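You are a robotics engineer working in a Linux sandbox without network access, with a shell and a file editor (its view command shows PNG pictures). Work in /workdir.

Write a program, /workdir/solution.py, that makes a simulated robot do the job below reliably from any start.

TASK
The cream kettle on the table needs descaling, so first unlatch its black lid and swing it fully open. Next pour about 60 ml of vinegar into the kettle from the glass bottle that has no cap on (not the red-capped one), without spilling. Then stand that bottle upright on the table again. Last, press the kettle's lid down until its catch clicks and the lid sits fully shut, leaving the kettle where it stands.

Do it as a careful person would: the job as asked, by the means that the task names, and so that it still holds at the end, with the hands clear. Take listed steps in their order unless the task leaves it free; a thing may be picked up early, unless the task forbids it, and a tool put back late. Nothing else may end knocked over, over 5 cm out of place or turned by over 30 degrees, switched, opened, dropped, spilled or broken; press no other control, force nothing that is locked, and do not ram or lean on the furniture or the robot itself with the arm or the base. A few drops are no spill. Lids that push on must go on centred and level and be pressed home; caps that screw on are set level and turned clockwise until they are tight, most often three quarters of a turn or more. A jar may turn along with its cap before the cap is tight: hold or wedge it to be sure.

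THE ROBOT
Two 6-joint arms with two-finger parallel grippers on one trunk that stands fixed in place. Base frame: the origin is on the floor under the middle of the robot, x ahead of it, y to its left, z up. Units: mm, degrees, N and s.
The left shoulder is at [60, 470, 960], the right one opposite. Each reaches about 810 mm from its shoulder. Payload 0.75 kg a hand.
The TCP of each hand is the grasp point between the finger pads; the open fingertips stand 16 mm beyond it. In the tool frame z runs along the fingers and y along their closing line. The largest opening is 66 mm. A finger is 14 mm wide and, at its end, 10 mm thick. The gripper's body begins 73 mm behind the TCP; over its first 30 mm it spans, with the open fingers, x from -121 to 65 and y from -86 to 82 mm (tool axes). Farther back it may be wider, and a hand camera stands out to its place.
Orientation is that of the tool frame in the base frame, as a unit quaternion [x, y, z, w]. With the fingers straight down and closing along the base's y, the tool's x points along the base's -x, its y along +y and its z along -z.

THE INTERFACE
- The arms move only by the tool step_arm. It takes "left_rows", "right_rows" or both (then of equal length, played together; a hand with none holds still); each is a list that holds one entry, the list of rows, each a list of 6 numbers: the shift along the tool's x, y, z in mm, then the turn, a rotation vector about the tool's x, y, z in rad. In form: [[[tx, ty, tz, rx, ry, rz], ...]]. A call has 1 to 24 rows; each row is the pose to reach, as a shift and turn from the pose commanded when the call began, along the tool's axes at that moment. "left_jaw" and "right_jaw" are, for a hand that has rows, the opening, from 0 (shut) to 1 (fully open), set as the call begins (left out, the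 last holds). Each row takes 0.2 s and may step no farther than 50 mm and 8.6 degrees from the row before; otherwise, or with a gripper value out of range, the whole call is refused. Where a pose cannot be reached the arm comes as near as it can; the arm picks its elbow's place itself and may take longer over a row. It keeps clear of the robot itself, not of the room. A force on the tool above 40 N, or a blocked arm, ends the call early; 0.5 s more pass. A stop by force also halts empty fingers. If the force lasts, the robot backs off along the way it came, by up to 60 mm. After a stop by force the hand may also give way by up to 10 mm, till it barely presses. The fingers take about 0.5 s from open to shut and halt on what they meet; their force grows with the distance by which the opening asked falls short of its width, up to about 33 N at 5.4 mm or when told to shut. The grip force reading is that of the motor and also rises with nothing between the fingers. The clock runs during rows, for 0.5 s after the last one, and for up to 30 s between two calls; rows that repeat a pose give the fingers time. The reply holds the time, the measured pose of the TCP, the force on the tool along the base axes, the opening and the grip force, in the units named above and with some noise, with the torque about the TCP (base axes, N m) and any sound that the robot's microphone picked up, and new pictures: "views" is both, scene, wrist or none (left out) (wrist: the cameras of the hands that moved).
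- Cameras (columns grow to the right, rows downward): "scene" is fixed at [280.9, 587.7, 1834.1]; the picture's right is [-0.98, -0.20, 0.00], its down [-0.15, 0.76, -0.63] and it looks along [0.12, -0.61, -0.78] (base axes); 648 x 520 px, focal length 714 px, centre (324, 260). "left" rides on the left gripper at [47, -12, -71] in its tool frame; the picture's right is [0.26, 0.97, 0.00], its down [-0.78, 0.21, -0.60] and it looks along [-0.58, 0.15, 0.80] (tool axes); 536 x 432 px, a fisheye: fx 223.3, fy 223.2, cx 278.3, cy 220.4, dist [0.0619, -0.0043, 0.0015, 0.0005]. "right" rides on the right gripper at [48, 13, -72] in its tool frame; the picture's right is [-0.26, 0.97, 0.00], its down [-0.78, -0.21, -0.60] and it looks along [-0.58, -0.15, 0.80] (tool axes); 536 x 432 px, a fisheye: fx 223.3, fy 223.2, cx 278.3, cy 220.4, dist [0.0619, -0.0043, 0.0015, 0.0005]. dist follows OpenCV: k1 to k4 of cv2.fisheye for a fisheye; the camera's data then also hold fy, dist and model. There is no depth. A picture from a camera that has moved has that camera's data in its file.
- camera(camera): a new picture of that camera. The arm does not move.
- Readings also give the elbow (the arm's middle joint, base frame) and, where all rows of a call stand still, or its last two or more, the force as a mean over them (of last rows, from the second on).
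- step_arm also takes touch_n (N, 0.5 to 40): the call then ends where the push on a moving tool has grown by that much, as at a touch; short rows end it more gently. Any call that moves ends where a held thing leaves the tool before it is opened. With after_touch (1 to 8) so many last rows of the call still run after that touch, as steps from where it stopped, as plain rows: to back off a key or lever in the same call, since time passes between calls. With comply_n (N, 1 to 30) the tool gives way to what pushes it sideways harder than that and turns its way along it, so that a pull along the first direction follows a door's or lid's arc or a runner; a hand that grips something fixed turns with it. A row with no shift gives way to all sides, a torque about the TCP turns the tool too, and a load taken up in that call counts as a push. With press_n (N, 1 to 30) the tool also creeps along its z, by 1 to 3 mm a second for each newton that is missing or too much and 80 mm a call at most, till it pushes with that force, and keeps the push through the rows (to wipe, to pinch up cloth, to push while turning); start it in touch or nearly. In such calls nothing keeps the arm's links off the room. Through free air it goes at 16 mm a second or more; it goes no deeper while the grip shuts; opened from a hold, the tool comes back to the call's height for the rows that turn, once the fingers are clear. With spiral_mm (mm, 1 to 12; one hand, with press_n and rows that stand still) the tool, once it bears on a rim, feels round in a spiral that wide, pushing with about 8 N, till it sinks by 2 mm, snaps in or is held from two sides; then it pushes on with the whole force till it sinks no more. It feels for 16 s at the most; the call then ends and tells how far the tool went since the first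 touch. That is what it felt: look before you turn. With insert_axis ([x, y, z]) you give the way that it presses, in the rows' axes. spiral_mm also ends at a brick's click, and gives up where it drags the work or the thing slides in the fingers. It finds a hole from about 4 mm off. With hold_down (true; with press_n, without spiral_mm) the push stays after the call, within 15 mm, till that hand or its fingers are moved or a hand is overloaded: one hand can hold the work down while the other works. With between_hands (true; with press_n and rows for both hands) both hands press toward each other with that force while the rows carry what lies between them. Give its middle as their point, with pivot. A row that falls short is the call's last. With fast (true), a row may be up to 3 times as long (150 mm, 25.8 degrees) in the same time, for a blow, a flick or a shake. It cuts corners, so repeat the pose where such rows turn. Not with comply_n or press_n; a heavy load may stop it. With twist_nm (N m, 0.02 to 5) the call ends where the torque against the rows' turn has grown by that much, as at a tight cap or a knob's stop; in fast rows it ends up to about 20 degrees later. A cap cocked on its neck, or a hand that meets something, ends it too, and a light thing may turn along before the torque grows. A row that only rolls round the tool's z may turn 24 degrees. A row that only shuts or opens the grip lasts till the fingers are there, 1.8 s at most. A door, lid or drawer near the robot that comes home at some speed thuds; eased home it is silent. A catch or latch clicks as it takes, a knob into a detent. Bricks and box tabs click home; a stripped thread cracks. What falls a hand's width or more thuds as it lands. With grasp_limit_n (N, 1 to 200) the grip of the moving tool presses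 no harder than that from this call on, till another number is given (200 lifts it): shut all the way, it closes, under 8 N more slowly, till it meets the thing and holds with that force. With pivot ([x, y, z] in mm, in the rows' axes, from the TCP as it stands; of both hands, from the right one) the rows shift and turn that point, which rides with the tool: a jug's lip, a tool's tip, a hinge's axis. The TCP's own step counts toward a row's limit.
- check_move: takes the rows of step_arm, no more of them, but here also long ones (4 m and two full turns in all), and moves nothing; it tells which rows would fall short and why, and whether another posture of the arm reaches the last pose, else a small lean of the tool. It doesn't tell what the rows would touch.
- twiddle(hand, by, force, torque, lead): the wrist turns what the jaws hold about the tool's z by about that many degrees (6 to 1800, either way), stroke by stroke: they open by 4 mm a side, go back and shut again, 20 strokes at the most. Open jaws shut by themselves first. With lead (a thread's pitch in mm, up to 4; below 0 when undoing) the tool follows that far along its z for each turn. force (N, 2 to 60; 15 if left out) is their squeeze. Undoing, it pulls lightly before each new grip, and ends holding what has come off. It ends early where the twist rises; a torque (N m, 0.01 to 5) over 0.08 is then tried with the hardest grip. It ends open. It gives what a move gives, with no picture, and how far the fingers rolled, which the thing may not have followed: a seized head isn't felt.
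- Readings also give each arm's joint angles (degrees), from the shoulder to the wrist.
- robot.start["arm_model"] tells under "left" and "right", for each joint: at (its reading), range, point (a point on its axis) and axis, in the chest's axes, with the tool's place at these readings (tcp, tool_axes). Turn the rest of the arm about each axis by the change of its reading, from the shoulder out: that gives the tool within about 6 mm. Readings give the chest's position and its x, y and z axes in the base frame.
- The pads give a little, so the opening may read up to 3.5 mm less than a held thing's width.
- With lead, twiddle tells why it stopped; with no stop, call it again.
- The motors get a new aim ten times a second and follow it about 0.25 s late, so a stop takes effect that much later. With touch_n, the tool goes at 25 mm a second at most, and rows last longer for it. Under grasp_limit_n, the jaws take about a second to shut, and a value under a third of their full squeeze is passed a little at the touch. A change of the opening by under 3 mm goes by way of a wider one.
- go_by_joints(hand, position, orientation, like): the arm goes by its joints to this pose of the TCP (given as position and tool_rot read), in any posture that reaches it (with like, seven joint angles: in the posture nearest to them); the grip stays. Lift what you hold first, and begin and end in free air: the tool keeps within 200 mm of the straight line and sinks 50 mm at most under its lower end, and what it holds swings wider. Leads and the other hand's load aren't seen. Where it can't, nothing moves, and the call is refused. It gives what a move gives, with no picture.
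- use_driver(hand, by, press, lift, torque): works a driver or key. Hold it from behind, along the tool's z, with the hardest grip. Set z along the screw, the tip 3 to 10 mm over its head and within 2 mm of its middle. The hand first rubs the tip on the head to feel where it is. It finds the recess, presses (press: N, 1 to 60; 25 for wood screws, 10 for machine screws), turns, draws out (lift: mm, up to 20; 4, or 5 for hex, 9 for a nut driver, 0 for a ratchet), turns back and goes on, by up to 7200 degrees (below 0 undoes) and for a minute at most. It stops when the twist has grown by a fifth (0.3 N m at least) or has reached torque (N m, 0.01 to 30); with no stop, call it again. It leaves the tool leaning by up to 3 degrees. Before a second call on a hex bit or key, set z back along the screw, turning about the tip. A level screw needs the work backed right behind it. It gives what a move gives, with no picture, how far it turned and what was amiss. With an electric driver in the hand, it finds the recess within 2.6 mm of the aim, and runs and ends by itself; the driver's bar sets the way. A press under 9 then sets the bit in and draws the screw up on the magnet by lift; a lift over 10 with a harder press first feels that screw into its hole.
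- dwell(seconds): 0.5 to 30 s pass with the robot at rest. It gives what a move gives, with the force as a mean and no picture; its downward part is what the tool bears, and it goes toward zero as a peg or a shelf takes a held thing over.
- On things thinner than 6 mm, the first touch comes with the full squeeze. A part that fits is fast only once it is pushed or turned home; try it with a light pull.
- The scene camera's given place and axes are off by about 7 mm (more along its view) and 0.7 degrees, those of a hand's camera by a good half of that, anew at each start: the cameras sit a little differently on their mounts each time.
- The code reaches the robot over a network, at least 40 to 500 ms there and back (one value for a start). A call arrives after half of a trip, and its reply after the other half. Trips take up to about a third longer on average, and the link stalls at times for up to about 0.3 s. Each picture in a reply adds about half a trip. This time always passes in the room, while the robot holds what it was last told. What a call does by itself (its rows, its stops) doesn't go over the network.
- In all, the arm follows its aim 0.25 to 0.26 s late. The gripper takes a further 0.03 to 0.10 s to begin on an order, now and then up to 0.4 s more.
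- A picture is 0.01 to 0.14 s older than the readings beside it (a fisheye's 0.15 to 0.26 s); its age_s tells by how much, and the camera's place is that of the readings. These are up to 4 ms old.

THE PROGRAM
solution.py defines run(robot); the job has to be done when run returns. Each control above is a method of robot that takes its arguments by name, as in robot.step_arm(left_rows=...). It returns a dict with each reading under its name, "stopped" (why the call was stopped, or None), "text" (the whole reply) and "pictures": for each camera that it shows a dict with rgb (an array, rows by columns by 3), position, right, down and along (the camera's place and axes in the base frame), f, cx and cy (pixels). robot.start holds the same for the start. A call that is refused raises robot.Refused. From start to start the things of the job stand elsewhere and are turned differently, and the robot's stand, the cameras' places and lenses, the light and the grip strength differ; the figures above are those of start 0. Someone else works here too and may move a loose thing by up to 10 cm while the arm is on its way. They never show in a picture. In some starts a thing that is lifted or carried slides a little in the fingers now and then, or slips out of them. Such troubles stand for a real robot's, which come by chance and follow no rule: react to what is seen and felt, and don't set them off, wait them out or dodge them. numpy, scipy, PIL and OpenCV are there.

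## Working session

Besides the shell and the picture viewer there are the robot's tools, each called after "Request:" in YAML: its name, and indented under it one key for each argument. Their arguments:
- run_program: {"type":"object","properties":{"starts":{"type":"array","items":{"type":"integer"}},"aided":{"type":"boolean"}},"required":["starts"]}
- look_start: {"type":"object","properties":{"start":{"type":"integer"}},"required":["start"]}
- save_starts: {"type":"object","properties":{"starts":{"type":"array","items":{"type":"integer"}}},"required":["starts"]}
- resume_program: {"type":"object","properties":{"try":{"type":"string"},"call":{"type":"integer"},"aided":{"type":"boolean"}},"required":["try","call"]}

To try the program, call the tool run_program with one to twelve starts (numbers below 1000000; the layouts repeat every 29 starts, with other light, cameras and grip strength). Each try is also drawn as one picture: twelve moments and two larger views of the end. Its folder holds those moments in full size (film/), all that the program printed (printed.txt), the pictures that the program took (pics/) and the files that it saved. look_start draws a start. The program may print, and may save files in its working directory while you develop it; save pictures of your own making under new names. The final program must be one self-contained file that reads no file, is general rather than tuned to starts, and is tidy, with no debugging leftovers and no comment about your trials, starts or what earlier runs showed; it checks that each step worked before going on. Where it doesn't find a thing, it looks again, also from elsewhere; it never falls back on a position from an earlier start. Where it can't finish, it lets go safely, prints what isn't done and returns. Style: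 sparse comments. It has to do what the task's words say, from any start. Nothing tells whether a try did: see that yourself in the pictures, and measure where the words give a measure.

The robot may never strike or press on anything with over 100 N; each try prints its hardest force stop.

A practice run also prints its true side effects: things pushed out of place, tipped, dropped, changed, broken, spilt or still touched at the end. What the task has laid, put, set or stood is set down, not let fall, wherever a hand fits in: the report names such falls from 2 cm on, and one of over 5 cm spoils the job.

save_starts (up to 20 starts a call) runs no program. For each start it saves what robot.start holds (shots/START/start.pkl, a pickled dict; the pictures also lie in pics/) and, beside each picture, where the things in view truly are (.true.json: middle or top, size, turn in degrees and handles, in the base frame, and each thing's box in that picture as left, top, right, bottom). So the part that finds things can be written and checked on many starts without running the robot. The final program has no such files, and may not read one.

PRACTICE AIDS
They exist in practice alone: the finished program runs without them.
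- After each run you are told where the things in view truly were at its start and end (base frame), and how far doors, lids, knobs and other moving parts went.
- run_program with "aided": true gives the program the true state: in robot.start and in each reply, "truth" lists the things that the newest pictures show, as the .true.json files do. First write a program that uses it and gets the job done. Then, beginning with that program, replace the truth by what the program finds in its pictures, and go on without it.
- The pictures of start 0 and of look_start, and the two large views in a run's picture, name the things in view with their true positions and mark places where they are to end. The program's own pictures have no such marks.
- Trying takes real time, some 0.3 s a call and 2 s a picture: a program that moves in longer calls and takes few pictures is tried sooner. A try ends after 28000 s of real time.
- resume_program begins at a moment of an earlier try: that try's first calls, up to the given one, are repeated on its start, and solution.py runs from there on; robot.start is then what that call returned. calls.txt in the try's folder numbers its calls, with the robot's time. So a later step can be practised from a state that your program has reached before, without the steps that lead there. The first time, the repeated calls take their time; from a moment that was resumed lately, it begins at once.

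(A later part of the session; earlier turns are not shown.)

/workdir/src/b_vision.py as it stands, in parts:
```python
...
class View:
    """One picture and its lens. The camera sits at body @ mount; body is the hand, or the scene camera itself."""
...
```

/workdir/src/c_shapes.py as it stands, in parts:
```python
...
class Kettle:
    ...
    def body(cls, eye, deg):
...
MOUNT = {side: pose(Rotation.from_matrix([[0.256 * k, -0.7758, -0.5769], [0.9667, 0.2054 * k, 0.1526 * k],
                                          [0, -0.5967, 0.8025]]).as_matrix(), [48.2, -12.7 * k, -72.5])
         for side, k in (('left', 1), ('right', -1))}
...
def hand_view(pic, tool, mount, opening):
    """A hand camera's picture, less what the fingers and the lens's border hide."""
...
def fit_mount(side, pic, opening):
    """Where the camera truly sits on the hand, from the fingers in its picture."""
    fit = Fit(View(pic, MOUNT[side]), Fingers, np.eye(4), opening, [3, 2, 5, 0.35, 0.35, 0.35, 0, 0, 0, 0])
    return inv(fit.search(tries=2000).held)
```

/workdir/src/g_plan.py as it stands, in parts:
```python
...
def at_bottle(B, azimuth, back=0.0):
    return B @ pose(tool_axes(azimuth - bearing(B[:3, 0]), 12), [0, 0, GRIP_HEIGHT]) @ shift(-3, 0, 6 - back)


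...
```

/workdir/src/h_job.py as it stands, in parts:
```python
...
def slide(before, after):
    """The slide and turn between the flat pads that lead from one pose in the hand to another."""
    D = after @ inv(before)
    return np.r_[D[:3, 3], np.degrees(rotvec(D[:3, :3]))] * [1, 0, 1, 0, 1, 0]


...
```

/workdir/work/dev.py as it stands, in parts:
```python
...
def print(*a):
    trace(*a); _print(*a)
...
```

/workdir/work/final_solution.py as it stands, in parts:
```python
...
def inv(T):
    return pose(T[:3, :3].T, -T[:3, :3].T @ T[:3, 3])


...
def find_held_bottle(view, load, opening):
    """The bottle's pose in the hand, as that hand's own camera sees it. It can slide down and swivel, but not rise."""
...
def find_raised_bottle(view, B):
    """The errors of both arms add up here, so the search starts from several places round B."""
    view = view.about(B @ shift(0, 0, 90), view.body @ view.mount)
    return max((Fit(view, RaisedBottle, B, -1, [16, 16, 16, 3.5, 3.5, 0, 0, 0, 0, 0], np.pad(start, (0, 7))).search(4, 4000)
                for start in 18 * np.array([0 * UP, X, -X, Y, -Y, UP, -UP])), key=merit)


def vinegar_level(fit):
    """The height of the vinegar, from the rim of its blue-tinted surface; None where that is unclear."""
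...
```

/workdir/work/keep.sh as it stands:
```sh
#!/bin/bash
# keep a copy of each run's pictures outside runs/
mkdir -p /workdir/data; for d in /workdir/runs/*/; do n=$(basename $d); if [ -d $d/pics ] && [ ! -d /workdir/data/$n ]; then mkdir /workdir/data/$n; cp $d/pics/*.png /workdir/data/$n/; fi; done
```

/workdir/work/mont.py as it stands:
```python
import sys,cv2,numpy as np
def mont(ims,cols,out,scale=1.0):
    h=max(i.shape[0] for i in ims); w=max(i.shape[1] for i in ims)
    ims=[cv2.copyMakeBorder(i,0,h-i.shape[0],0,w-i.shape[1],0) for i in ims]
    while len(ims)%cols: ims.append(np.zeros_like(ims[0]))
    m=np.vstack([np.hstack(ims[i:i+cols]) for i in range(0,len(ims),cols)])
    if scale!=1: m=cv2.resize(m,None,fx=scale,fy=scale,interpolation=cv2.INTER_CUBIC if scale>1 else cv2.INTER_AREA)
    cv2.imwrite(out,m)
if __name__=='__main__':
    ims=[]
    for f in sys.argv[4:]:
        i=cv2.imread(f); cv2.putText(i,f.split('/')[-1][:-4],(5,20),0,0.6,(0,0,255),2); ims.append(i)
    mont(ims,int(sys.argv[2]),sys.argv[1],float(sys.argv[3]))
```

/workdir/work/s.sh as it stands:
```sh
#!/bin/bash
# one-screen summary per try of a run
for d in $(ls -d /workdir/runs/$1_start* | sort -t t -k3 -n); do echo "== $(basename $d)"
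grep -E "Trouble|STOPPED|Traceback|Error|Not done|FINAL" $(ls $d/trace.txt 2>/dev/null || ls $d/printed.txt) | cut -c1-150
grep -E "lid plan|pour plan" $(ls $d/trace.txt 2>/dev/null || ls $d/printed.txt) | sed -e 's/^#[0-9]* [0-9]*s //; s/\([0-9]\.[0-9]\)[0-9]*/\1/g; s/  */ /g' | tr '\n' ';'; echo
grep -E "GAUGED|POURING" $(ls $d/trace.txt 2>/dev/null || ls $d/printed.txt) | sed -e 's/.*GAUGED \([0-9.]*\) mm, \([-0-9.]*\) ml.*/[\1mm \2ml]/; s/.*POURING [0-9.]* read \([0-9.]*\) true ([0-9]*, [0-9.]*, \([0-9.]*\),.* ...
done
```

View /workdir/work/v8.jpg

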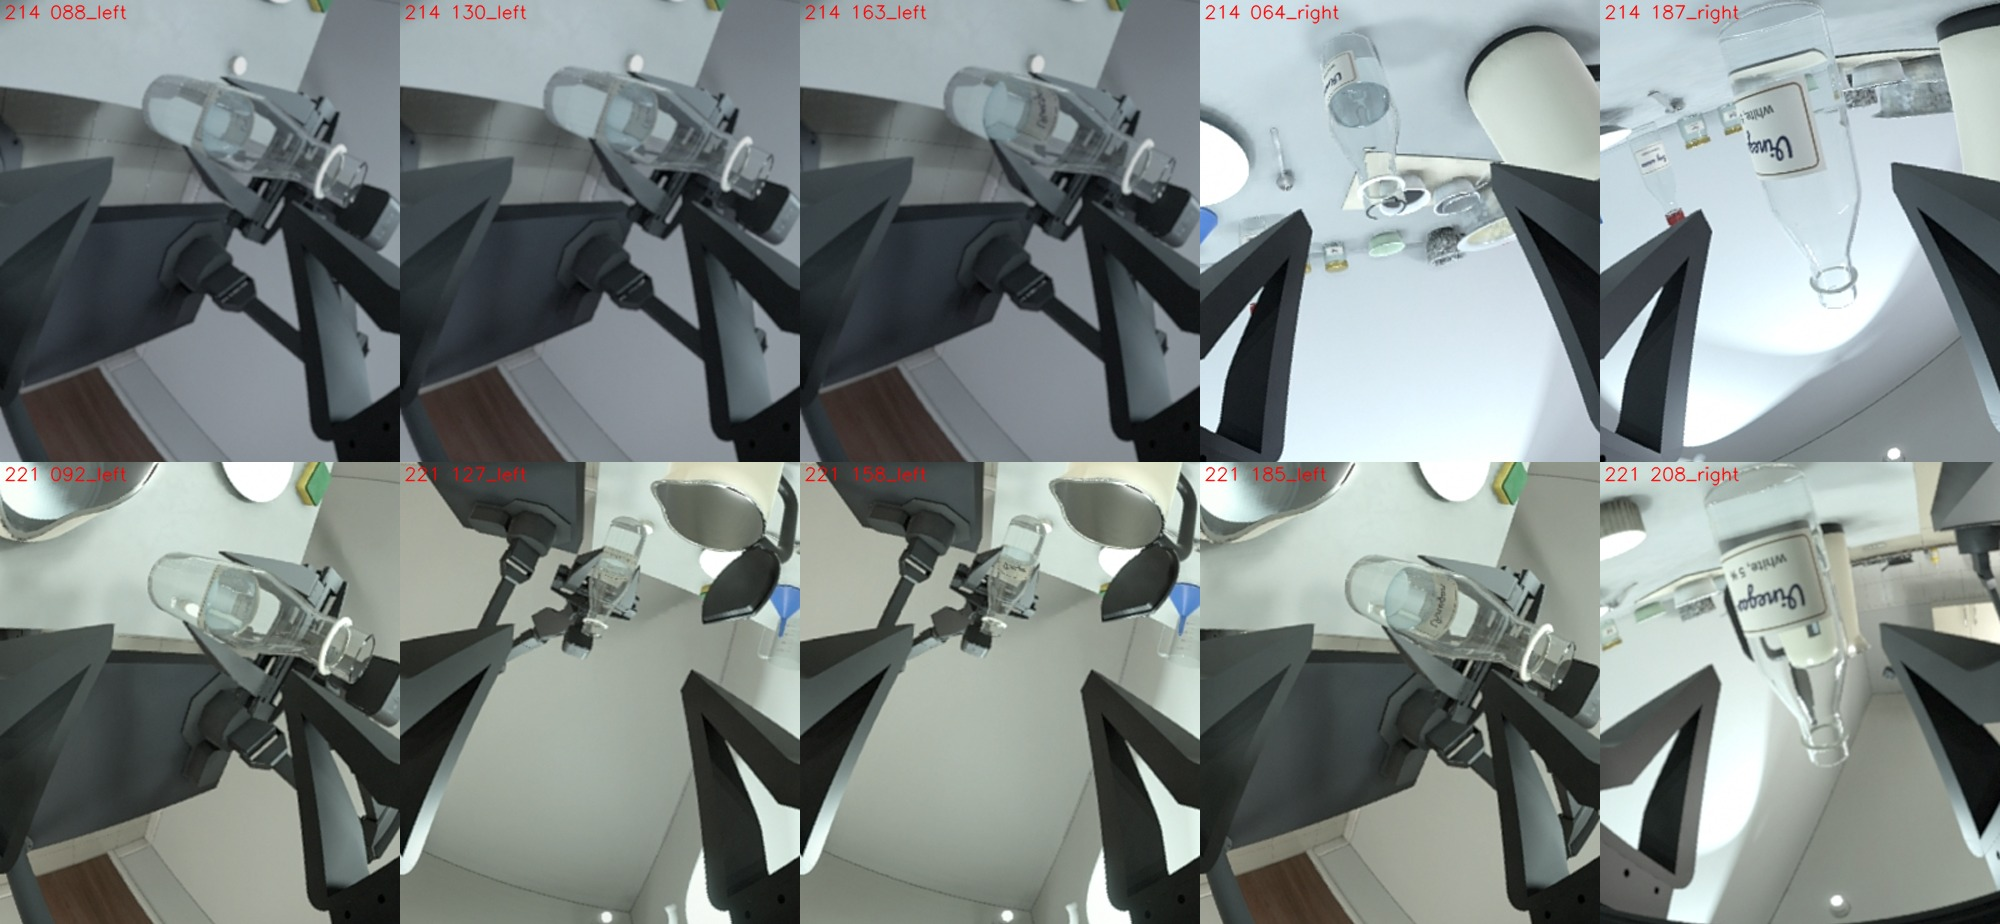

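Request:
run_program:
  starts: [222,223,224,225,226,227,228,5001,20017,333333,712345,999001]

```text
start 222: the program ran to its end; ended at 601 s after 237 calls; force stops 0; side effects: none; picture: runs/036_start222/film.png
truly, at the start (base frame, mm): kettle lid middle [474.0, 77.0, 1019.0], turned to -0.0 degrees (shut 0.0, open 82.0); vinegar bottle middle [464.0, -225.0, 911.0], turned 112.0 degrees; kettle middle [481.0, 105.0, 918.0], turned 77.0 degrees; lid middle [500.0, -400.0, 828.0], turned -90.0 degrees
truly, at the end (base frame, mm): kettle lid middle [475.0, 79.0, 1019.0], turned to -0.0 degrees (shut 0.0, open 82.0); vinegar bottle middle [462.0, -224.0, 911.0], turned 112.0 degrees; kettle middle [480.0, 107.0, 918.0], turned 80.0 degrees; work table top [780.0, 100.0, 820.0], turned -90.0 degrees; lid middle [500.0, -400.0, 828.0], turned -90.0 degrees
truly, parts that move: kettle lid turns from 0 (shut) to 82 (open) degrees: -0 at the start, -0 to 82 on the way, -0 at the end; kettle switch turns from 0 (shut) to 14 (open) degrees: -0 at the start, -0 to -0 on the way, 0 at the end; right table drawer slides from 0 (shut) to 320 (open) mm: 0 at the start, 0 to 0 on the way, 0 at the end
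Done; poured about 60 ml.

start 223: the program ran to its end; ended at 528 s after 213 calls; force stops 0; side effects: none; picture: runs/036_start223/film.png
truly, at the start (base frame, mm): kettle lid middle [403.0, 122.0, 1019.0], turned to -0.0 degrees (shut 0.0, open 82.0); vinegar bottle middle [441.0, -222.0, 911.0], turned -52.0 degrees; kettle middle [382.0, 140.0, 918.0], turned 139.0 degrees; work table top [680.0, 150.0, 820.0], turned -90.0 degrees; lid middle [400.0, -350.0, 828.0], turned -90.0 degrees; kettle switch middle [427.0, 229.0, 842.0], turned to -0.0 degrees (shut 0.0, open 14.0)
truly, at the end (base frame, mm): kettle lid middle [403.0, 122.0, 1019.0], turned to -0.0 degrees (shut 0.0, open 82.0); vinegar bottle middle [443.0, -220.0, 911.0], turned -42.0 degrees; kettle middle [382.0, 141.0, 918.0], turned 139.0 degrees; work table top [680.0, 150.0, 820.0], turned -90.0 degrees; lid middle [400.0, -350.0, 828.0], turned -90.0 degrees
truly, parts that move: kettle lid turns from 0 (shut) to 82 (open) degrees: -0 at the start, -0 to 82 on the way, -0 at the end; kettle switch turns from 0 (shut) to 14 (open) degrees: -0 at the start, -0 to -0 on the way, 0 at the end; right table drawer slides from 0 (shut) to 320 (open) mm: 0 at the start, 0 to 0 on the way, 0 at the end
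Done; poured about 59 ml.

start 224: the program ran to its end; ended at 487 s after 195 calls; force stops 0; side effects: none; picture: runs/036_start224/film.png
truly, at the start (base frame, mm): kettle lid middle [292.0, 63.0, 1019.0], turned to -0.0 degrees (shut 0.0, open 82.0); vinegar bottle middle [393.0, -166.0, 911.0], turned -24.0 degrees; kettle middle [299.0, 91.0, 918.0], turned 77.0 degrees; lid middle [350.0, -350.0, 828.0], turned -90.0 degrees
truly, at the end (base frame, mm): kettle lid middle [291.0, 63.0, 1019.0], turned to -0.0 degrees (shut 0.0, open 82.0); vinegar bottle middle [395.0, -165.0, 911.0], turned -25.0 degrees; kettle middle [298.0, 90.0, 918.0], turned 76.0 degrees; lid middle [350.0, -350.0, 828.0], turned -90.0 degrees
truly, parts that move: kettle lid turns from 0 (shut) to 82 (open) degrees: -0 at the start, -0 to 82 on the way, -0 at the end; kettle switch turns from 0 (shut) to 14 (open) degrees: -0 at the start, -0 to -0 on the way, 0 at the end; right table drawer slides from 0 (shut) to 320 (open) mm: 0 at the start, 0 to 0 on the way, 0 at the end; left table drawer slides from 0 (shut) to 320 (open) mm: 0 at the start, 0 to 0 on the way, 0 at the end
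Done; poured about 57 ml.

start 225: the program ran to its end; ended at 513 s after 199 calls; force stops 0; side effects: none; picture: runs/036_start225/film.png
truly, at the start (base frame, mm): kettle lid middle [434.0, 35.0, 1019.0], turned to -0.0 degrees (shut 0.0, open 82.0); vinegar bottle middle [374.0, -411.0, 911.0], turned -164.0 degrees; kettle middle [439.0, 7.0, 918.0], turned -79.0 degrees; lid middle [400.0, -500.0, 828.0], turned -90.0 degrees
truly, at the end (base frame, mm): kettle lid middle [435.0, 34.0, 1019.0], turned to -0.0 degrees (shut 0.0, open 82.0); vinegar bottle middle [374.0, -410.0, 911.0], turned -163.0 degrees; kettle middle [439.0, 6.0, 918.0], turned -81.0 degrees; lid middle [400.0, -500.0, 828.0], turned -90.0 degrees
truly, parts that move: kettle lid turns from 0 (shut) to 82 (open) degrees: -0 at the start, -0 to 82 on the way, -0 at the end; left table drawer slides from 0 (shut) to 320 (open) mm: 0 at the start, 0 to 0 on the way, 0 at the end; kettle switch turns from 0 (shut) to 14 (open) degrees: -0 at the start, -0 to -0 on the way, 0 at the end; right table drawer slides from 0 (shut) to 320 (open) mm: 0 at the start, 0 to 0 on the way, 0 at the end
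Done; poured about 58 ml.

start 226: the program ran to its end; ended at 785 s after 272 calls; force stops 0; side effects: none; picture: runs/036_start226/film.png
truly, at the start (base frame, mm): kettle lid middle [438.0, 121.0, 1019.0], turned to -0.0 degrees (shut 0.0, open 82.0); vinegar bottle middle [366.0, -150.0, 911.0], turned -83.0 degrees; kettle middle [419.0, 101.0, 918.0], turned -132.0 degrees; work table top [680.0, 200.0, 820.0], turned -90.0 degrees; lid middle [400.0, -300.0, 828.0], turned -90.0 degrees; kettle switch middle [331.0, 148.0, 842.0], turned to -0.0 degrees (shut 0.0, open 14.0)
truly, at the end (base frame, mm): kettle lid middle [438.0, 121.0, 1019.0], turned to -0.0 degrees (shut 0.0, open 82.0); vinegar bottle middle [368.0, -149.0, 911.0], turned -84.0 degrees; kettle middle [418.0, 100.0, 918.0], turned -133.0 degrees; lid middle [400.0, -300.0, 828.0], turned -90.0 degrees; kettle switch middle [331.0, 148.0, 842.0], turned to 0.0 degrees (shut 0.0, open 14.0)
truly, parts that move: kettle lid turns from 0 (shut) to 82 (open) degrees: -0 at the start, -0 to 82 on the way, -0 at the end; kettle switch turns from 0 (shut) to 14 (open) degrees: -0 at the start, -0 to -0 on the way, 0 at the end; right table drawer slides from 0 (shut) to 320 (open) mm: 0 at the start, 0 to 0 on the way, 0 at the end
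Trouble: the left hand cannot see the bottle over the kettle
Trouble: the left hand cannot see the bottle over the kettle
Trouble: the left hand cannot see the bottle over the kettle
Done; poured about 61 ml.

start 227: the program ran to its end; ended at 604 s after 231 calls; force stops 0; side effects: none; picture: runs/036_start227/film.png
truly, at the start (base frame, mm): kettle lid middle [382.0, 170.0, 1019.0], turned to -0.0 degrees (shut 0.0, open 82.0); vinegar bottle middle [416.0, -185.0, 911.0], turned 102.0 degrees; kettle middle [408.0, 159.0, 918.0], turned -23.0 degrees; work table top [680.0, 200.0, 820.0], turned -90.0 degrees; lid middle [400.0, -300.0, 828.0], turned -90.0 degrees; kettle switch middle [392.0, 60.0, 842.0], turned to -0.0 degrees (shut 0.0, open 14.0)
truly, at the end (base frame, mm): kettle lid middle [387.0, 168.0, 1019.0], turned to -0.0 degrees (shut 0.0, open 82.0); vinegar bottle middle [420.0, -185.0, 911.0], turned 102.0 degrees; kettle middle [413.0, 159.0, 918.0], turned -19.0 degrees; work table top [680.0, 200.0, 820.0], turned -90.0 degrees; lid middle [400.0, -300.0, 828.0], turned -90.0 degrees; kettle switch middle [404.0, 60.0, 842.0], turned to 0.0 degrees (shut 0.0, open 14.0)
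truly, parts that move: kettle lid turns from 0 (shut) to 82 (open) degrees: -0 at the start, -0 to 82 on the way, -0 at the end; kettle switch turns from 0 (shut) to 14 (open) degrees: -0 at the start, -0 to -0 on the way, 0 at the end; left table drawer slides from 0 (shut) to 320 (open) mm: 0 at the start, 0 to 0 on the way, 0 at the end; right table drawer slides from 0 (shut) to 320 (open) mm: 0 at the start, 0 to 0 on the way, 0 at the end
Done; poured about 63 ml.

start 228: the program ran to its end; ended at 722 s after 274 calls; force stops 0; side effects: none; picture: runs/036_start228/film.png
truly, at the start (base frame, mm): kettle lid middle [370.0, 63.0, 1019.0], turned to -0.0 degrees (shut 0.0, open 82.0); vinegar bottle middle [447.0, -85.0, 911.0], turned -35.0 degrees; kettle middle [397.0, 70.0, 918.0], turned 15.0 degrees; lid middle [400.0, -300.0, 828.0], turned -90.0 degrees
truly, at the end (base frame, mm): kettle lid middle [369.0, 62.0, 1019.0], turned to -0.0 degrees (shut 0.0, open 82.0); vinegar bottle middle [452.0, -78.0, 911.0], turned -34.0 degrees; kettle middle [397.0, 69.0, 918.0], turned 14.0 degrees; lid middle [400.0, -300.0, 828.0], turned -90.0 degrees
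truly, parts that move: kettle lid turns from 0 (shut) to 82 (open) degrees: -0 at the start, -0 to 82 on the way, -0 at the end; kettle switch turns from 0 (shut) to 14 (open) degrees: -0 at the start, -0 to -0 on the way, 0 at the end; right table drawer slides from 0 (shut) to 320 (open) mm: 0 at the start, 0 to 0 on the way, 0 at the end
Done; poured about 72 ml.

start 5001: the program ran to its end; ended at 660 s after 232 calls; force stops 0; side effects: none; picture: runs/036_start5001/film.png
truly, at the start (base frame, mm): kettle lid middle [416.0, 104.0, 1019.0], turned to -0.0 degrees (shut 0.0, open 82.0); vinegar bottle middle [441.0, -220.0, 911.0], turned 166.0 degrees; kettle middle [414.0, 76.0, 918.0], turned -94.0 degrees; lid middle [450.0, -300.0, 828.0], turned -90.0 degrees
truly, at the end (base frame, mm): kettle lid middle [416.0, 104.0, 1019.0], turned to -0.0 degrees (shut 0.0, open 82.0); vinegar bottle middle [443.0, -220.0, 911.0], turned 166.0 degrees; kettle middle [413.0, 76.0, 918.0], turned -94.0 degrees; work table top [730.0, 200.0, 820.0], turned -90.0 degrees; lid middle [450.0, -300.0, 828.0], turned -90.0 degrees
truly, parts that move: kettle lid turns from 0 (shut) to 82 (open) degrees: -0 at the start, -0 to 82 on the way, -0 at the end; kettle switch turns from 0 (shut) to 14 (open) degrees: -0 at the start, -0 to -0 on the way, 0 at the end; right table drawer slides from 0 (shut) to 320 (open) mm: 0 at the start, 0 to 0 on the way, 0 at the end
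Done; poured about 56 ml.

start 20017: the program ran to its end; ended at 734 s after 243 calls; force stops 0; side effects: none; picture: runs/036_start20017/film.png
truly, at the start (base frame, mm): kettle lid middle [452.0, 47.0, 1019.0], turned to -0.0 degrees (shut 0.0, open 82.0); vinegar bottle middle [487.0, -250.0, 911.0], turned 54.0 degrees; kettle middle [438.0, 22.0, 918.0], turned -119.0 degrees; work table top [680.0, 100.0, 820.0], turned -90.0 degrees; lid middle [400.0, -400.0, 828.0], turned -90.0 degrees
truly, at the end (base frame, mm): kettle lid middle [451.0, 49.0, 1019.0], turned to -0.0 degrees (shut 0.0, open 82.0); vinegar bottle middle [490.0, -250.0, 911.0], turned 53.0 degrees; kettle middle [438.0, 24.0, 918.0], turned -118.0 degrees; work table top [680.0, 100.0, 820.0], turned -90.0 degrees; lid middle [400.0, -400.0, 828.0], turned -90.0 degrees
truly, parts that move: kettle lid turns from 0 (shut) to 82 (open) degrees: -0 at the start, -0 to 82 on the way, -0 at the end; right table drawer slides from 0 (shut) to 320 (open) mm: 0 at the start, 0 to 0 on the way, 0 at the end; kettle switch turns from 0 (shut) to 14 (open) degrees: -0 at the start, -0 to -0 on the way, 0 at the end
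Done; poured about 59 ml.

start 333333: the program ran to its end; ended at 651 s after 235 calls; force stops 0; side effects: none; picture: runs/036_start333333/film.png
truly, at the start (base frame, mm): kettle lid middle [452.0, 47.0, 1019.0], turned to -0.0 degrees (shut 0.0, open 82.0); vinegar bottle middle [487.0, -250.0, 911.0], turned 54.0 degrees; kettle middle [438.0, 22.0, 918.0], turned -119.0 degrees; work table top [680.0, 100.0, 820.0], turned -90.0 degrees; lid middle [400.0, -400.0, 828.0], turned -90.0 degrees
truly, at the end (base frame, mm): kettle lid middle [450.0, 45.0, 1019.0], turned to -0.0 degrees (shut 0.0, open 82.0); vinegar bottle middle [492.0, -248.0, 911.0], turned 46.0 degrees; kettle middle [437.0, 20.0, 918.0], turned -117.0 degrees; work table top [680.0, 100.0, 820.0], turned -90.0 degrees; lid middle [400.0, -400.0, 828.0], turned -90.0 degrees
truly, parts that move: kettle lid turns from 0 (shut) to 82 (open) degrees: -0 at the start, -0 to 82 on the way, -0 at the end; right table drawer slides from 0 (shut) to 320 (open) mm: 0 at the start, 0 to 0 on the way, 0 at the end; kettle switch turns from 0 (shut) to 14 (open) degrees: -0 at the start, -0 to -0 on the way, 0 at the end
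Done; poured about 59 ml.

start 712345: the program ran to its end; ended at 575 s after 216 calls; force stops 0; side effects: none; picture: runs/036_start712345/film.png
truly, at the start (base frame, mm): kettle lid middle [411.0, -20.0, 1019.0], turned to -0.0 degrees (shut 0.0, open 82.0); vinegar bottle middle [303.0, -283.0, 911.0], turned -4.0 degrees; kettle middle [439.0, -27.0, 918.0], turned -13.0 degrees; lid middle [350.0, -350.0, 828.0], turned -90.0 degrees
truly, at the end (base frame, mm): kettle lid middle [410.0, -22.0, 1019.0], turned to -0.0 degrees (shut 0.0, open 82.0); vinegar bottle middle [304.0, -282.0, 911.0], turned -4.0 degrees; kettle middle [437.0, -29.0, 918.0], turned -13.0 degrees; work table top [630.0, 150.0, 820.0], turned -90.0 degrees; lid middle [350.0, -350.0, 828.0], turned -90.0 degrees
truly, parts that move: kettle lid turns from 0 (shut) to 82 (open) degrees: -0 at the start, -0 to 82 on the way, -0 at the end; kettle switch turns from 0 (shut) to 14 (open) degrees: -0 at the start, -0 to -0 on the way, 0 at the end
Done; poured about 60 ml.

start 999001: the program ran to its end; ended at 620 s after 242 calls; force stops 0; side effects: none; picture: runs/036_start999001/film.png
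truly, at the start (base frame, mm): kettle lid middle [370.0, 109.0, 1019.0], turned to -0.0 degrees (shut 0.0, open 82.0); vinegar bottle middle [455.0, -178.0, 911.0], turned -55.0 degrees; kettle middle [375.0, 137.0, 918.0], turned 81.0 degrees; lid middle [400.0, -400.0, 828.0], turned -90.0 degrees; kettle switch middle [474.0, 146.0, 842.0], turned to -0.0 degrees (shut 0.0, open 14.0)
truly, at the end (base frame, mm): kettle lid middle [372.0, 110.0, 1019.0], turned to -0.0 degrees (shut 0.0, open 82.0); vinegar bottle middle [457.0, -176.0, 911.0], turned -64.0 degrees; kettle middle [375.0, 137.0, 918.0], turned 84.0 degrees; work table top [680.0, 100.0, 820.0], turned -90.0 degrees; lid middle [400.0, -400.0, 828.0], turned -90.0 degrees; kettle switch middle [474.0, 152.0, 842.0], turned to 0.0 degrees (shut 0.0, open 14.0)
truly, parts that move: kettle lid turns from 0 (shut) to 82 (open) degrees: -0 at the start, -0 to 82 on the way, -0 at the end; kettle switch turns from 0 (shut) to 14 (open) degrees: -0 at the start, -0 to -0 on the way, 0 at the end; left table drawer slides from 0 (shut) to 320 (open) mm: 0 at the start, 0 to 0 on the way, 0 at the end; right table drawer slides from 0 (shut) to 320 (open) mm: 0 at the start, 0 to 0 on the way, 0 at the end
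Done; poured about 59 ml.
```

```bash
cd /workdir && cmp solution.py work/solution_033.py && echo "solution is the final build" && rm -f v4.jpg && work/keep.sh; cd work && python chk.py 036 | grep start
```

```text
solution is the final build
036_start223 outline 80.0 -> 54.1: 59 ml | tint 79.2 52.8 60 ml | Done; poured about 59 ml.
036_start20017 outline 79.5 -> 52.7: 61 ml | tint 79.6 51.7 63 ml | Done; poured about 59 ml.
036_start224 outline 80.7 -> 56.4: 55 ml | tint 82.0 55.9 59 ml | Done; poured about 57 ml.
036_start222 outline 79.9 -> 53.8: 59 ml | tint None None None | Done; poured about 60 ml.
036_start225 outline 81.0 -> 56.1: 57 ml | tint 81.2 57.5 54 ml | Done; poured about 58 ml.
036_start227 outline 80.6 -> 53.2: 62 ml | tint 82.3 51.9 69 ml | Done; poured about 63 ml.
036_start226 outline 80.4 -> 54.7: 58 ml | tint 80.2 56.3 54 ml | Done; poured about 61 ml.
036_start228 outline 82.4 -> 53.4: 66 ml | tint 82.7 52.2 69 ml | Done; poured about 72 ml.
036_start712345 outline 80.6 -> 54.4: 60 ml | tint 81.0 None None | Done; poured about 60 ml.
036_start333333 outline 80.6 -> 54.6: 59 ml | tint 83.2 51.7 72 ml | Done; poured about 59 ml.
036_start999001 outline 82.2 -> 56.7: 58 ml | tint 82.5 57.2 57 ml | Done; poured about 59 ml.
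036_start5001 outline 81.8 -> 55.7: 59 ml | tint 82.2 56.2 59 ml | Done; poured about 56 ml.
```

View /workdir/work/v4.jpg

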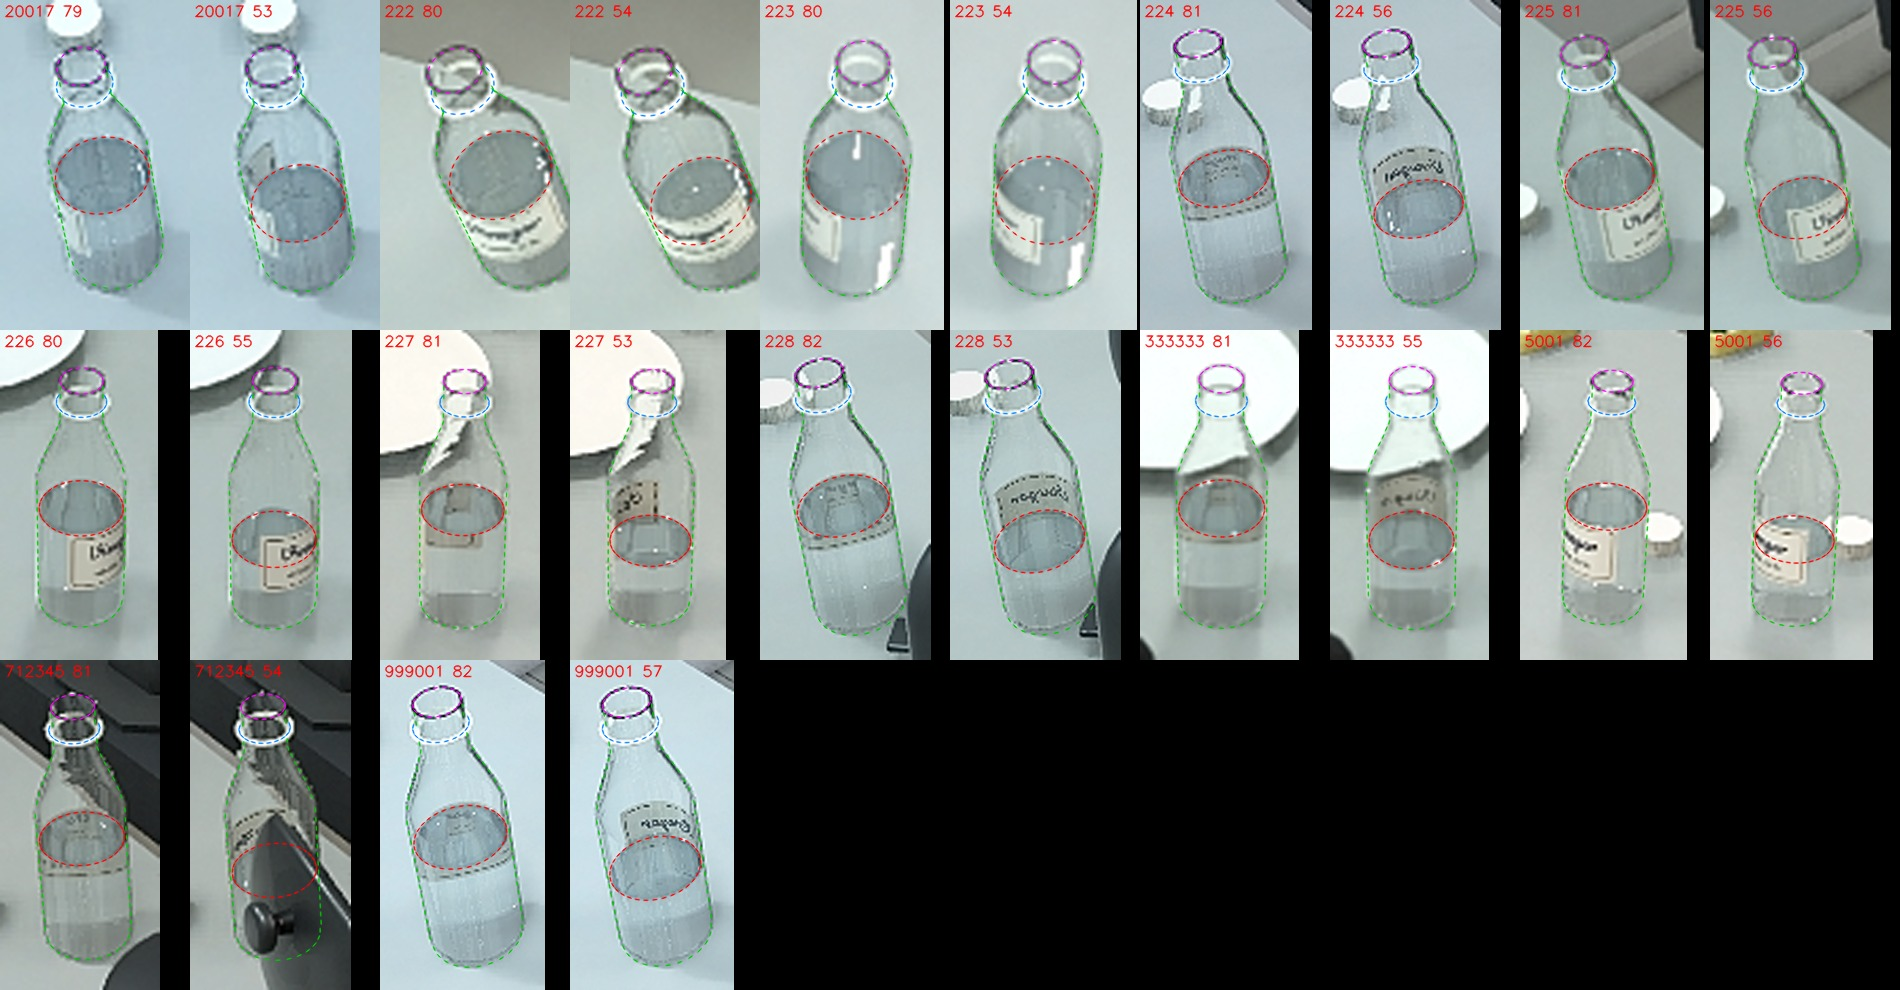

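View /workdir/runs/036_start228/film.png

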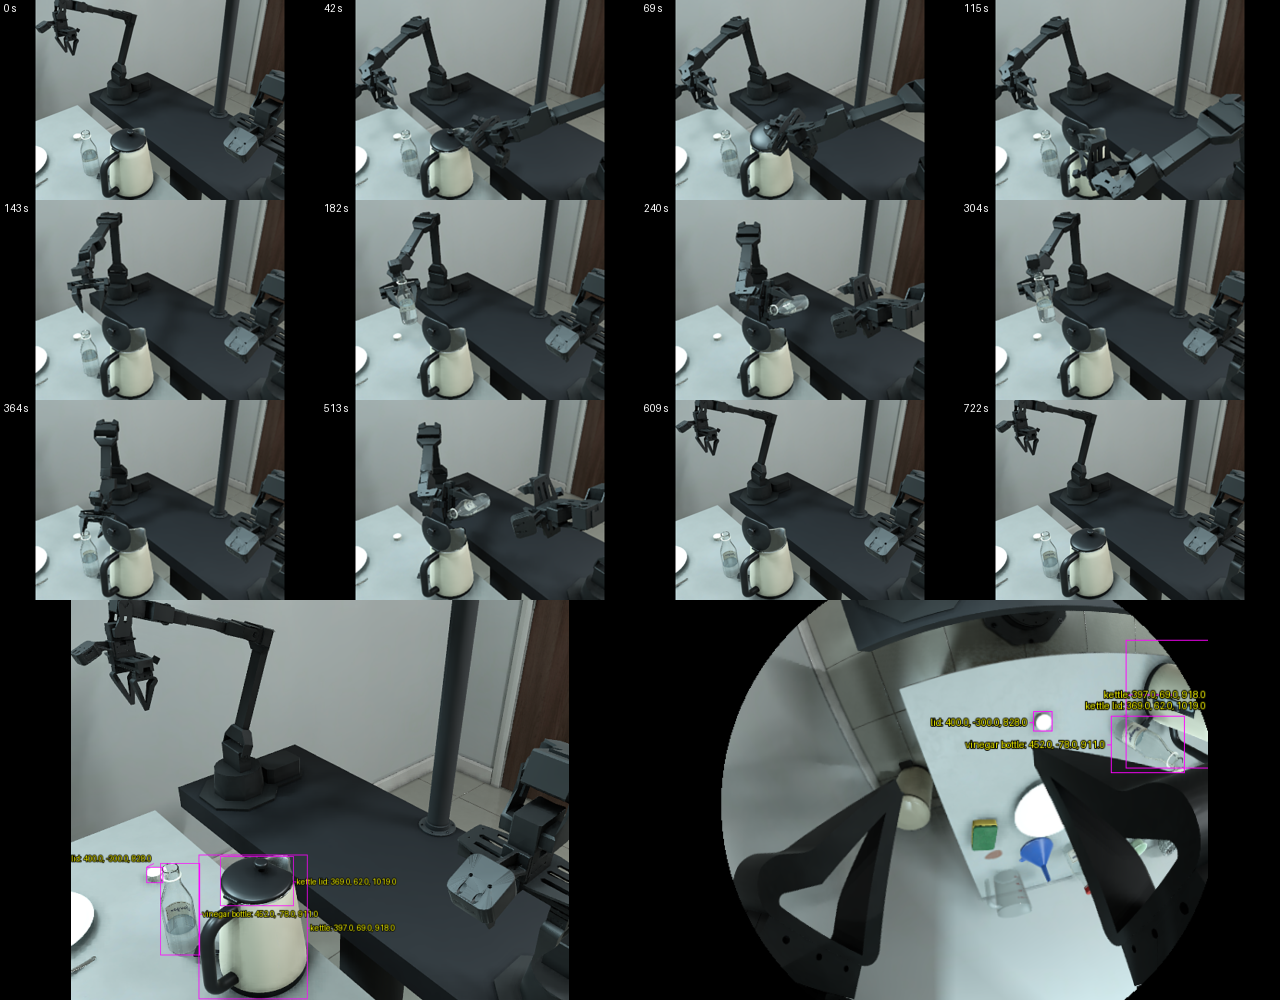

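```bash
cd /workdir && for s in 036_start228 035_start215 035_start209; do echo $s; grep dwell runs/$s/calls.txt | tr '\n' ';'; echo; ls runs/$s/pics | grep png | sed 's/.png//' | tr '\n' ' '; echo; done; cat runs/036_start228/pics/$(ls runs/036_start228/pics | grep left.json | sed -n 8p); echo; for r in 022 023 024 025 026 027 028 029 030 031 032; do ls -d runs/${r}_start* >/dev/null 2>&1 && work/s.sh $r 2>/dev/null | grep -E "^==|mm " | paste - - | cut -c1-230; done
```

```text
036_start228
99 262.3 s dwell;174 444.8 s dwell;203 531.2 s dwell;
000_left 000_right 000_scene 001_scene 004_right 008_right 009_left 012_left 017_left 023_left 026_right 028_right 031_right 033_right 036_right 038_right 041_right 043_right 046_right 048_right 056_right 060_right 066_scene 069_right 071_right 075_right 077_right 079_right 082_right 085_right 088_right 091_right 093_right 097_left 101_left 103_right 104_left 109_right 110_left 114_right 115_left 129_right 133_left 137_right 139_right 156_right 160_scene 162_right 165_right 167_right 169_right 172_right 177_right 181_right 183_right 185_left 187_right 188_left 193_right 194_left 197_right 198_left 213_right 214_right 217_left 221_left 226_right 227_left 230_right 231_left 245_right 248_left 251_right 254_right 269_right 273_scene 275_right 279_right 280_left 282_left 284_left 286_left 288_right 290_right 292_right 294_right 297_right 299_right 301_right 303_right 310_right 313_right 
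035_start215
96 285.0 s dwell;130 386.3 s dwell;163 486.8 s dwell;
000_left 000_right 000_scene 001_scene 005_right 010_right 012_left 015_left 018_left 021_left 024_right 026_right 029_right 031_right 034_right 036_right 039_right 041_right 049_right 053_right 062_scene 065_right 069_right 072_right 074_right 077_right 079_right 082_right 085_right 087_right 091_left 096_left 100_right 101_left 105_right 106_left 110_right 111_left 127_right 130_right 134_left 139_left 146_right 147_left 150_right 151_left 166_right 171_left 175_left 182_right 183_left 186_right 187_left 203_right 204_right 208_left 212_right 214_right 231_right 234_scene 238_right 242_right 243_left 247_left 249_left 251_left 254_right 256_right 258_right 260_right 263_right 265_right 267_right 269_right 276_right 279_right 
035_start209
140 363.8 s dwell;172 465.0 s dwell;
000_left 000_right 000_scene 001_scene 005_right 009_right 010_left 013_left 017_left 023_left 026_right 028_right 031_right 033_right 036_right 038_right 041_right 043_right 046_right 053_right 057_right 064_scene 067_right 069_right 072_right 074_right 077_right 080_right 084_right 086_right 090_right 094_left 098_right 101_right 118_right 122_scene 125_right 128_right 130_right 133_right 135_right 137_right 140_right 142_right 145_left 149_right 150_left 154_right 155_left 159_right 160_left 174_right 175_right 179_left 182_left 189_right 190_left 193_right 194_left 210_right 213_left 216_right 219_right 235_right 239_scene 243_right 247_right 248_left 251_left 255_left 258_left 262_right 264_right 266_right 268_right 270_right 273_right 275_right 277_right 279_right 286_right 289_right 
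{"position": [222.2, 336.9, 1260.7], "right": [-0.3417, 0.3731, -0.8626], "down": [0.8518, 0.5107, -0.1165], "along": [0.397, -0.7746, -0.4924], "f": 223.3, "cx": 278.3, "cy": 220.4, "fy": 223.2, "dist": [0.0619, -0.0043, 0.0015, 0.0005], "model": "fisheye", "age_s": 0.197}
== 022_start13	[79.3mm 0.0ml] [24.0mm 125.8ml] 
== 023_start14	[82.7mm 0.0ml] 83.78(84.2) [77.8mm 11.2ml] 86.9(87.5) [54.0mm 65.4ml] 
== 023_start15	[81.7mm 0.0ml] 84.05(84.2) [77.3mm 9.8ml] 87.17(87.15) [56.5mm 57.1ml] 
== 023_start16	[79.6mm 0.0ml] 83.53(84.5) [76.4mm 7.2ml] 87.35(87.5) [56.1mm 53.5ml] 87.83(88.5) [51.8mm 63.3ml] 
== 023_start17	[81.4mm 0.0ml] 83.6(85.5) [67.9mm 30.7ml] 85.33(87.5) [57.1mm 55.3ml] 
== 023_start18	[81.5mm 0.0ml] 84.05(85.5) [67.5mm 31.8ml] 84.6(85.5) [65.7mm 35.9ml] 86.26(87.5) [55.7mm 58.6ml] 
== 023_start19	[79.1mm 0.0ml] 83.51(83.5) [78.1mm 2.4ml] 87.63(87.5) [54.2mm 56.7ml] 
== 024_start16	[80.8mm 0.0ml] 83.59(84.5) [72.9mm 17.8ml] 86.18(87.5) [58.8mm 50.0ml] 86.83(87.5) [55.9mm 56.5ml] 
== 024_start20	[79.7mm 0.0ml] 83.7(87.5) [55.0mm 56.3ml] 
== 024_start21	[80.7mm 0.0ml] 83.74(86.5) [64.6mm 36.5ml] 85.21(87.5) [55.2mm 58.0ml] 
== 024_start22	[81.5mm 0.0ml] 83.87(83.5) [79.0mm 5.8ml] 87.44(87.15) [56.2mm 57.6ml] 
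== 024_start23	[81.3mm 0.0ml] 83.94(83.55) [78.7mm 5.7ml] 87.39(86.85) [57.5mm 54.0ml] 88.27(87.8) [52.0mm 66.6ml] 
== 024_start24	[81.5mm 0.0ml] 83.66(85.5) [69.0mm 28.5ml] 
== 024_start25	[80.7mm 0.0ml] 83.66(84.55) [69.2mm 26.1ml] 85.81(86.85) [54.9mm 58.5ml] 
== 024_start26	[80.3mm 0.0ml] 
== 024_start27	== 024_start28
[80.6mm 0.0ml] 84.16(85.5) [70.3mm 23.3ml] 86.65(87.5) [55.6mm 56.9ml] 	
== 025_start10	[80.3mm 0.0ml] 84.06(86.5) [61.7mm 42.3ml] 85.09(87.5) [54.5mm 58.6ml] 
== 025_start15	[81.6mm 0.0ml] 83.53(84.5) [73.8mm 17.6ml] 86.28(87.15) [59.3mm 50.8ml] 87.22(88.1) [51.4mm 68.6ml] 
== 025_start23	[80.3mm 0.0ml] 83.75(84.2) [76.2mm 9.4ml] 85.54(83.25) [74.9mm 12.3ml] 87.57(86.2) [62.7mm 40.0ml] 88.0(86.85) [59.5mm 47.4ml] 89.0(87.8) [50.5mm 67.9ml] 
== 025_start24	[81.7mm 0.0ml] 83.81(86.5) [63.5mm 41.2ml] 85.16(87.5) [54.1mm 62.6ml] 
== 025_start25	[79.8mm 0.0ml] 83.64(86.5) [57.8mm 50.1ml] 84.45(87.5) [54.6mm 57.2ml] 
== 025_start26	[80.4mm 0.0ml] 84.21(85.5) [71.6mm 20.0ml] 86.8(87.5) [54.6mm 58.6ml] 
== 025_start27	[80.6mm 0.0ml] 83.68(87.5) [54.9mm 58.3ml] 
== 026_start23	
== 027_start23	
== 028_start39	[79.5mm 0.0ml] 83.72(85.5) [69.2mm 23.3ml] 86.18(87.5) [52.2mm 62.0ml] 
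== 028_start44	[77.7mm 0.0ml] 83.9(85.2) [67.0mm 24.3ml] 86.42(87.8) [49.0mm 65.3ml] 
== 028_start52	[81.7mm 0.0ml] 83.63(83.9) [74.1mm 17.3ml] 86.46(87.15) [57.0mm 56.3ml] 
== 028_start56	[80.2mm 0.0ml] 83.89(88.1) [50.5mm 67.4ml] 
== 029_start30	[79.6mm 0.0ml] 82.68(82.5) [80.2mm -1.3ml] 86.64(86.5) [65.0mm 33.3ml] 88.42(88.5) [55.3mm 55.3ml] 
== 029_start31	[80.8mm 0.0ml] 82.61(84.5) [76.3mm 10.2ml] 86.28(87.5) [57.8mm 52.3ml] 85.12(86.5) [58.6mm 50.6ml] 85.84(87.5) [56.6mm 55.0ml] 
== 029_start33	[80.0mm 0.0ml] 82.68(83.25) [80.1mm -0.3ml] 86.4(86.5) [59.3mm 47.0ml] 87.56(88.1) [53.2mm 60.9ml] 
== 029_start34	[79.6mm 0.0ml] 
== 030_start116	[81.3mm 0.0ml] 82.73(83.9) [75.7mm 12.7ml] 85.69(86.85) [56.8mm 55.5ml] 
== 030_start119	[81.3mm 0.0ml] 82.94(84.5) [76.0mm 12.0ml] 85.88(87.5) [58.8mm 51.0ml] 86.44(87.5) [53.0mm 64.2ml] 
== 030_start121	[79.6mm 0.0ml] 82.96(81.5) [80.6mm -2.3ml] 86.93(85.5) [68.1mm 26.2ml] 89.14(87.5) [54.5mm 57.0ml] 
== 030_start122	[80.1mm 0.0ml] 83.02(83.5) [78.8mm 3.0ml] 85.21(85.5) [78.9mm 2.9ml] 88.69(89.5) [43.7mm 82.8ml] 
== 030_start123	[80.9mm 0.0ml] 83.0(82.5) [81.3mm -0.9ml] 86.87(86.5) [62.3mm 42.4ml] 88.01(87.5) [56.2mm 56.1ml] 
== 030_start124	[80.0mm 0.0ml] 83.18(81.5) [80.5mm -1.3ml] 86.92(85.5) [69.7mm 23.3ml] 87.59(87.5) [58.2mm 49.5ml] 88.24(88.5) [52.5mm 62.4ml] 
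== 030_start125	[80.8mm 0.0ml] 83.02(85.5) [72.4mm 19.3ml] 85.57(87.5) [54.1mm 60.7ml] 
== 030_start127	[81.2mm 0.0ml] 82.8(82.25) [80.6mm 1.3ml] 86.72(85.85) [62.0mm 43.7ml] 87.6(86.85) [58.3mm 52.2ml] 87.99(87.15) [54.1mm 61.7ml] 
== 031_start128	[80.2mm 0.0ml] 82.65(83.5) [80.2mm -0.1ml] 86.58(87.5) [54.6mm 58.1ml] 
== 031_start129	[80.7mm 0.0ml] 82.79(82.5) [80.5mm 0.5ml] 86.5(86.2) [62.4mm 41.5ml] 87.51(87.15) [58.8mm 49.7ml] 88.39(87.8) [53.6mm 61.7ml] 
== 031_start132	[80.3mm 0.0ml] 83.16(83.5) [80.8mm -1.2ml] 86.97(86.5) [61.3mm 43.3ml] 88.01(87.5) [53.4mm 61.2ml] 
== 031_start134	[81.2mm 0.0ml] 82.67(84.5) [75.4mm 13.1ml] 85.54(87.5) [57.2mm 54.5ml] 
== 031_start136	[80.6mm 0.0ml] 83.11(83.5) [80.6mm 0.1ml] 86.93(87.5) [59.1mm 49.0ml] 87.58(87.5) [52.6mm 63.7ml] 
== 031_start138	[81.2mm 0.0ml] 82.85(84.9) [71.3mm 22.4ml] 85.14(87.15) [55.3mm 58.8ml] 
== 031_start151	[79.5mm 0.0ml] 83.09(85.5) [66.0mm 30.7ml] 85.39(87.5) [51.8mm 62.8ml] 
== 031_start153	
== 032_start130	[82.5mm 0.0ml] 83.04(83.5) [81.7mm 1.9ml] 86.75(87.45) [57.9mm 56.0ml] 
== 032_start131	[81.4mm 0.0ml] 82.62(82.9) [81.4mm -0.1ml] 86.72(86.85) [60.6mm 47.4ml] 87.49(87.5) [55.9mm 57.9ml] 
== 032_start133	[80.8mm 0.0ml] 82.67(82.5) [80.5mm 0.7ml] 86.49(86.5) [62.8mm 41.0ml] 88.02(88.5) [51.6mm 66.5ml] 
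== 032_start135	[79.8mm 0.0ml] 82.61(84.5) [76.3mm 8.0ml] 85.82(87.5) [59.1mm 47.1ml] 86.72(88.5) [52.6mm 61.8ml] 
== 032_start137	[80.3mm 0.0ml] 82.7(84.5) [71.6mm 19.7ml] 85.14(87.5) [56.8mm 53.2ml] 85.64(87.5) [52.3mm 63.6ml] 
== 032_start139	[80.3mm 0.0ml] 82.72(84.5) [71.0mm 21.1ml] 85.37(87.15) [57.1mm 52.7ml] 84.25(85.55) [56.9mm 53.2ml] 84.55(86.2) [57.1mm 52.7ml] 85.09(86.5) [57.2mm 52.6ml] 83.72(85.2) [56.6mm 54.0ml] 84.17(85.5) [56.9mm 53.1ml] 8
== 032_start140	[81.8mm 0.0ml] 82.99(86.2) [67.6mm 32.2ml] 84.59(87.5) [56.2mm 58.1ml] 
== 032_start141	[79.4mm 0.0ml] 82.72(85.5) [66.7mm 29.0ml] 84.75(87.5) [53.5mm 58.9ml] 
== 032_start153	[80.6mm 0.0ml] 82.7(81.5) [80.3mm 0.6ml] 86.92(85.5) [65.3mm 34.8ml] 88.63(87.5) [56.4mm 55.0ml] 
```

```bash
cd /workdir/work && cat > v9.py <<'E'
from u2 import *
from multiprocessing import Pool
cv2.setNumThreads(1)
def trace(*a,**k): pass
def pic(d,n):
    p=json.load(open(f'/workdir/runs/{d}/pics/{n}.json')); p['rgb']=np.array(Image.open(f'/workdir/runs/{d}/pics/{n}.png').convert('RGB')); return p
LOAD=inv(at_bottle(np.eye(4),0,0))
def hv(d,n,op):
    side=n.split('_')[1]; p=pic(d,n); m=fit_mount(side,pic(d,'000_'+side),66)
    return hand_view(p,View(p).body@inv(MOUNT[side]),m,op)
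def one(a):
    d,r,l=a
    vr=hv(d,r,56); load=find_held_bottle(vr,LOAD,56)
    f=find_raised_bottle(hv(d,l,66),vr.body@load); lv=vinegar_level(f)
    print(d,l,'merit %.2f'%f.merit,'level',lv and round(lv,1),'slide',np.round(slide(LOAD,load)[::2],1),flush=True)
if __name__=='__main__':
    jobs=[('036_start228',r,l) for r,l in (('093_right','097_left'),('129_right','133_left'),('214_right','217_left'),('245_right','248_left'))]
    jobs+=[('035_start215',r,l) for r,l in (('087_right','091_left'),('130_right','134_left'),('166_right','171_left'),('204_right','208_left'))]
    jobs+=[('035_start209',r,l) for r,l in (('090_right','094_left'),('175_right','179_left'),('210_right','213_left'))]
    with Pool() as p: p.map(one,jobs,1)
E
python v9.py | sort
```

```text
    level steps 0.728 0.293 0.0
    level steps 0.747 0.16 0.0
    level steps 0.819 0.127 0.0
    level steps 0.826 0.115 0.0
    level steps 0.842 0.305 0.0
    level steps 0.864 0.216 0.0
    level steps 0.878 0.26 0.0
    level steps 0.957 0.319 0.0
    level steps 0.96 0.257 0.0
    level steps 1.024 0.358 0.0
    level steps 1.044 0.145 0.0
035_start209 094_left merit 0.63 level 80.1 slide [25.   6.4 -0.8]
035_start209 179_left merit 0.64 level 70.6 slide [7.  3.8 4.4]
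035_start209 213_left merit 0.59 level 50.7 slide [8.3 3.9 4. ]
035_start215 091_left merit 0.63 level 80.3 slide [0.6 0.  0. ]
035_start215 134_left merit 0.65 level 80.1 slide [3.1 2.2 1.5]
035_start215 171_left merit 0.65 level 58.7 slide [17.3  6.5  3.3]
035_start215 208_left merit 0.67 level 49.8 slide [34.6  6.4  6.4]
036_start228 097_left merit 0.56 level 79.7 slide [12.5  0.8  2.7]
036_start228 133_left merit 0.61 level 68.1 slide [24.9  1.2  5.3]
036_start228 217_left merit 0.57 level 63.0 slide [6.5 0.9 1.2]
036_start228 248_left merit 0.57 level 47.9 slide [11.5  0.6  2.5]
```

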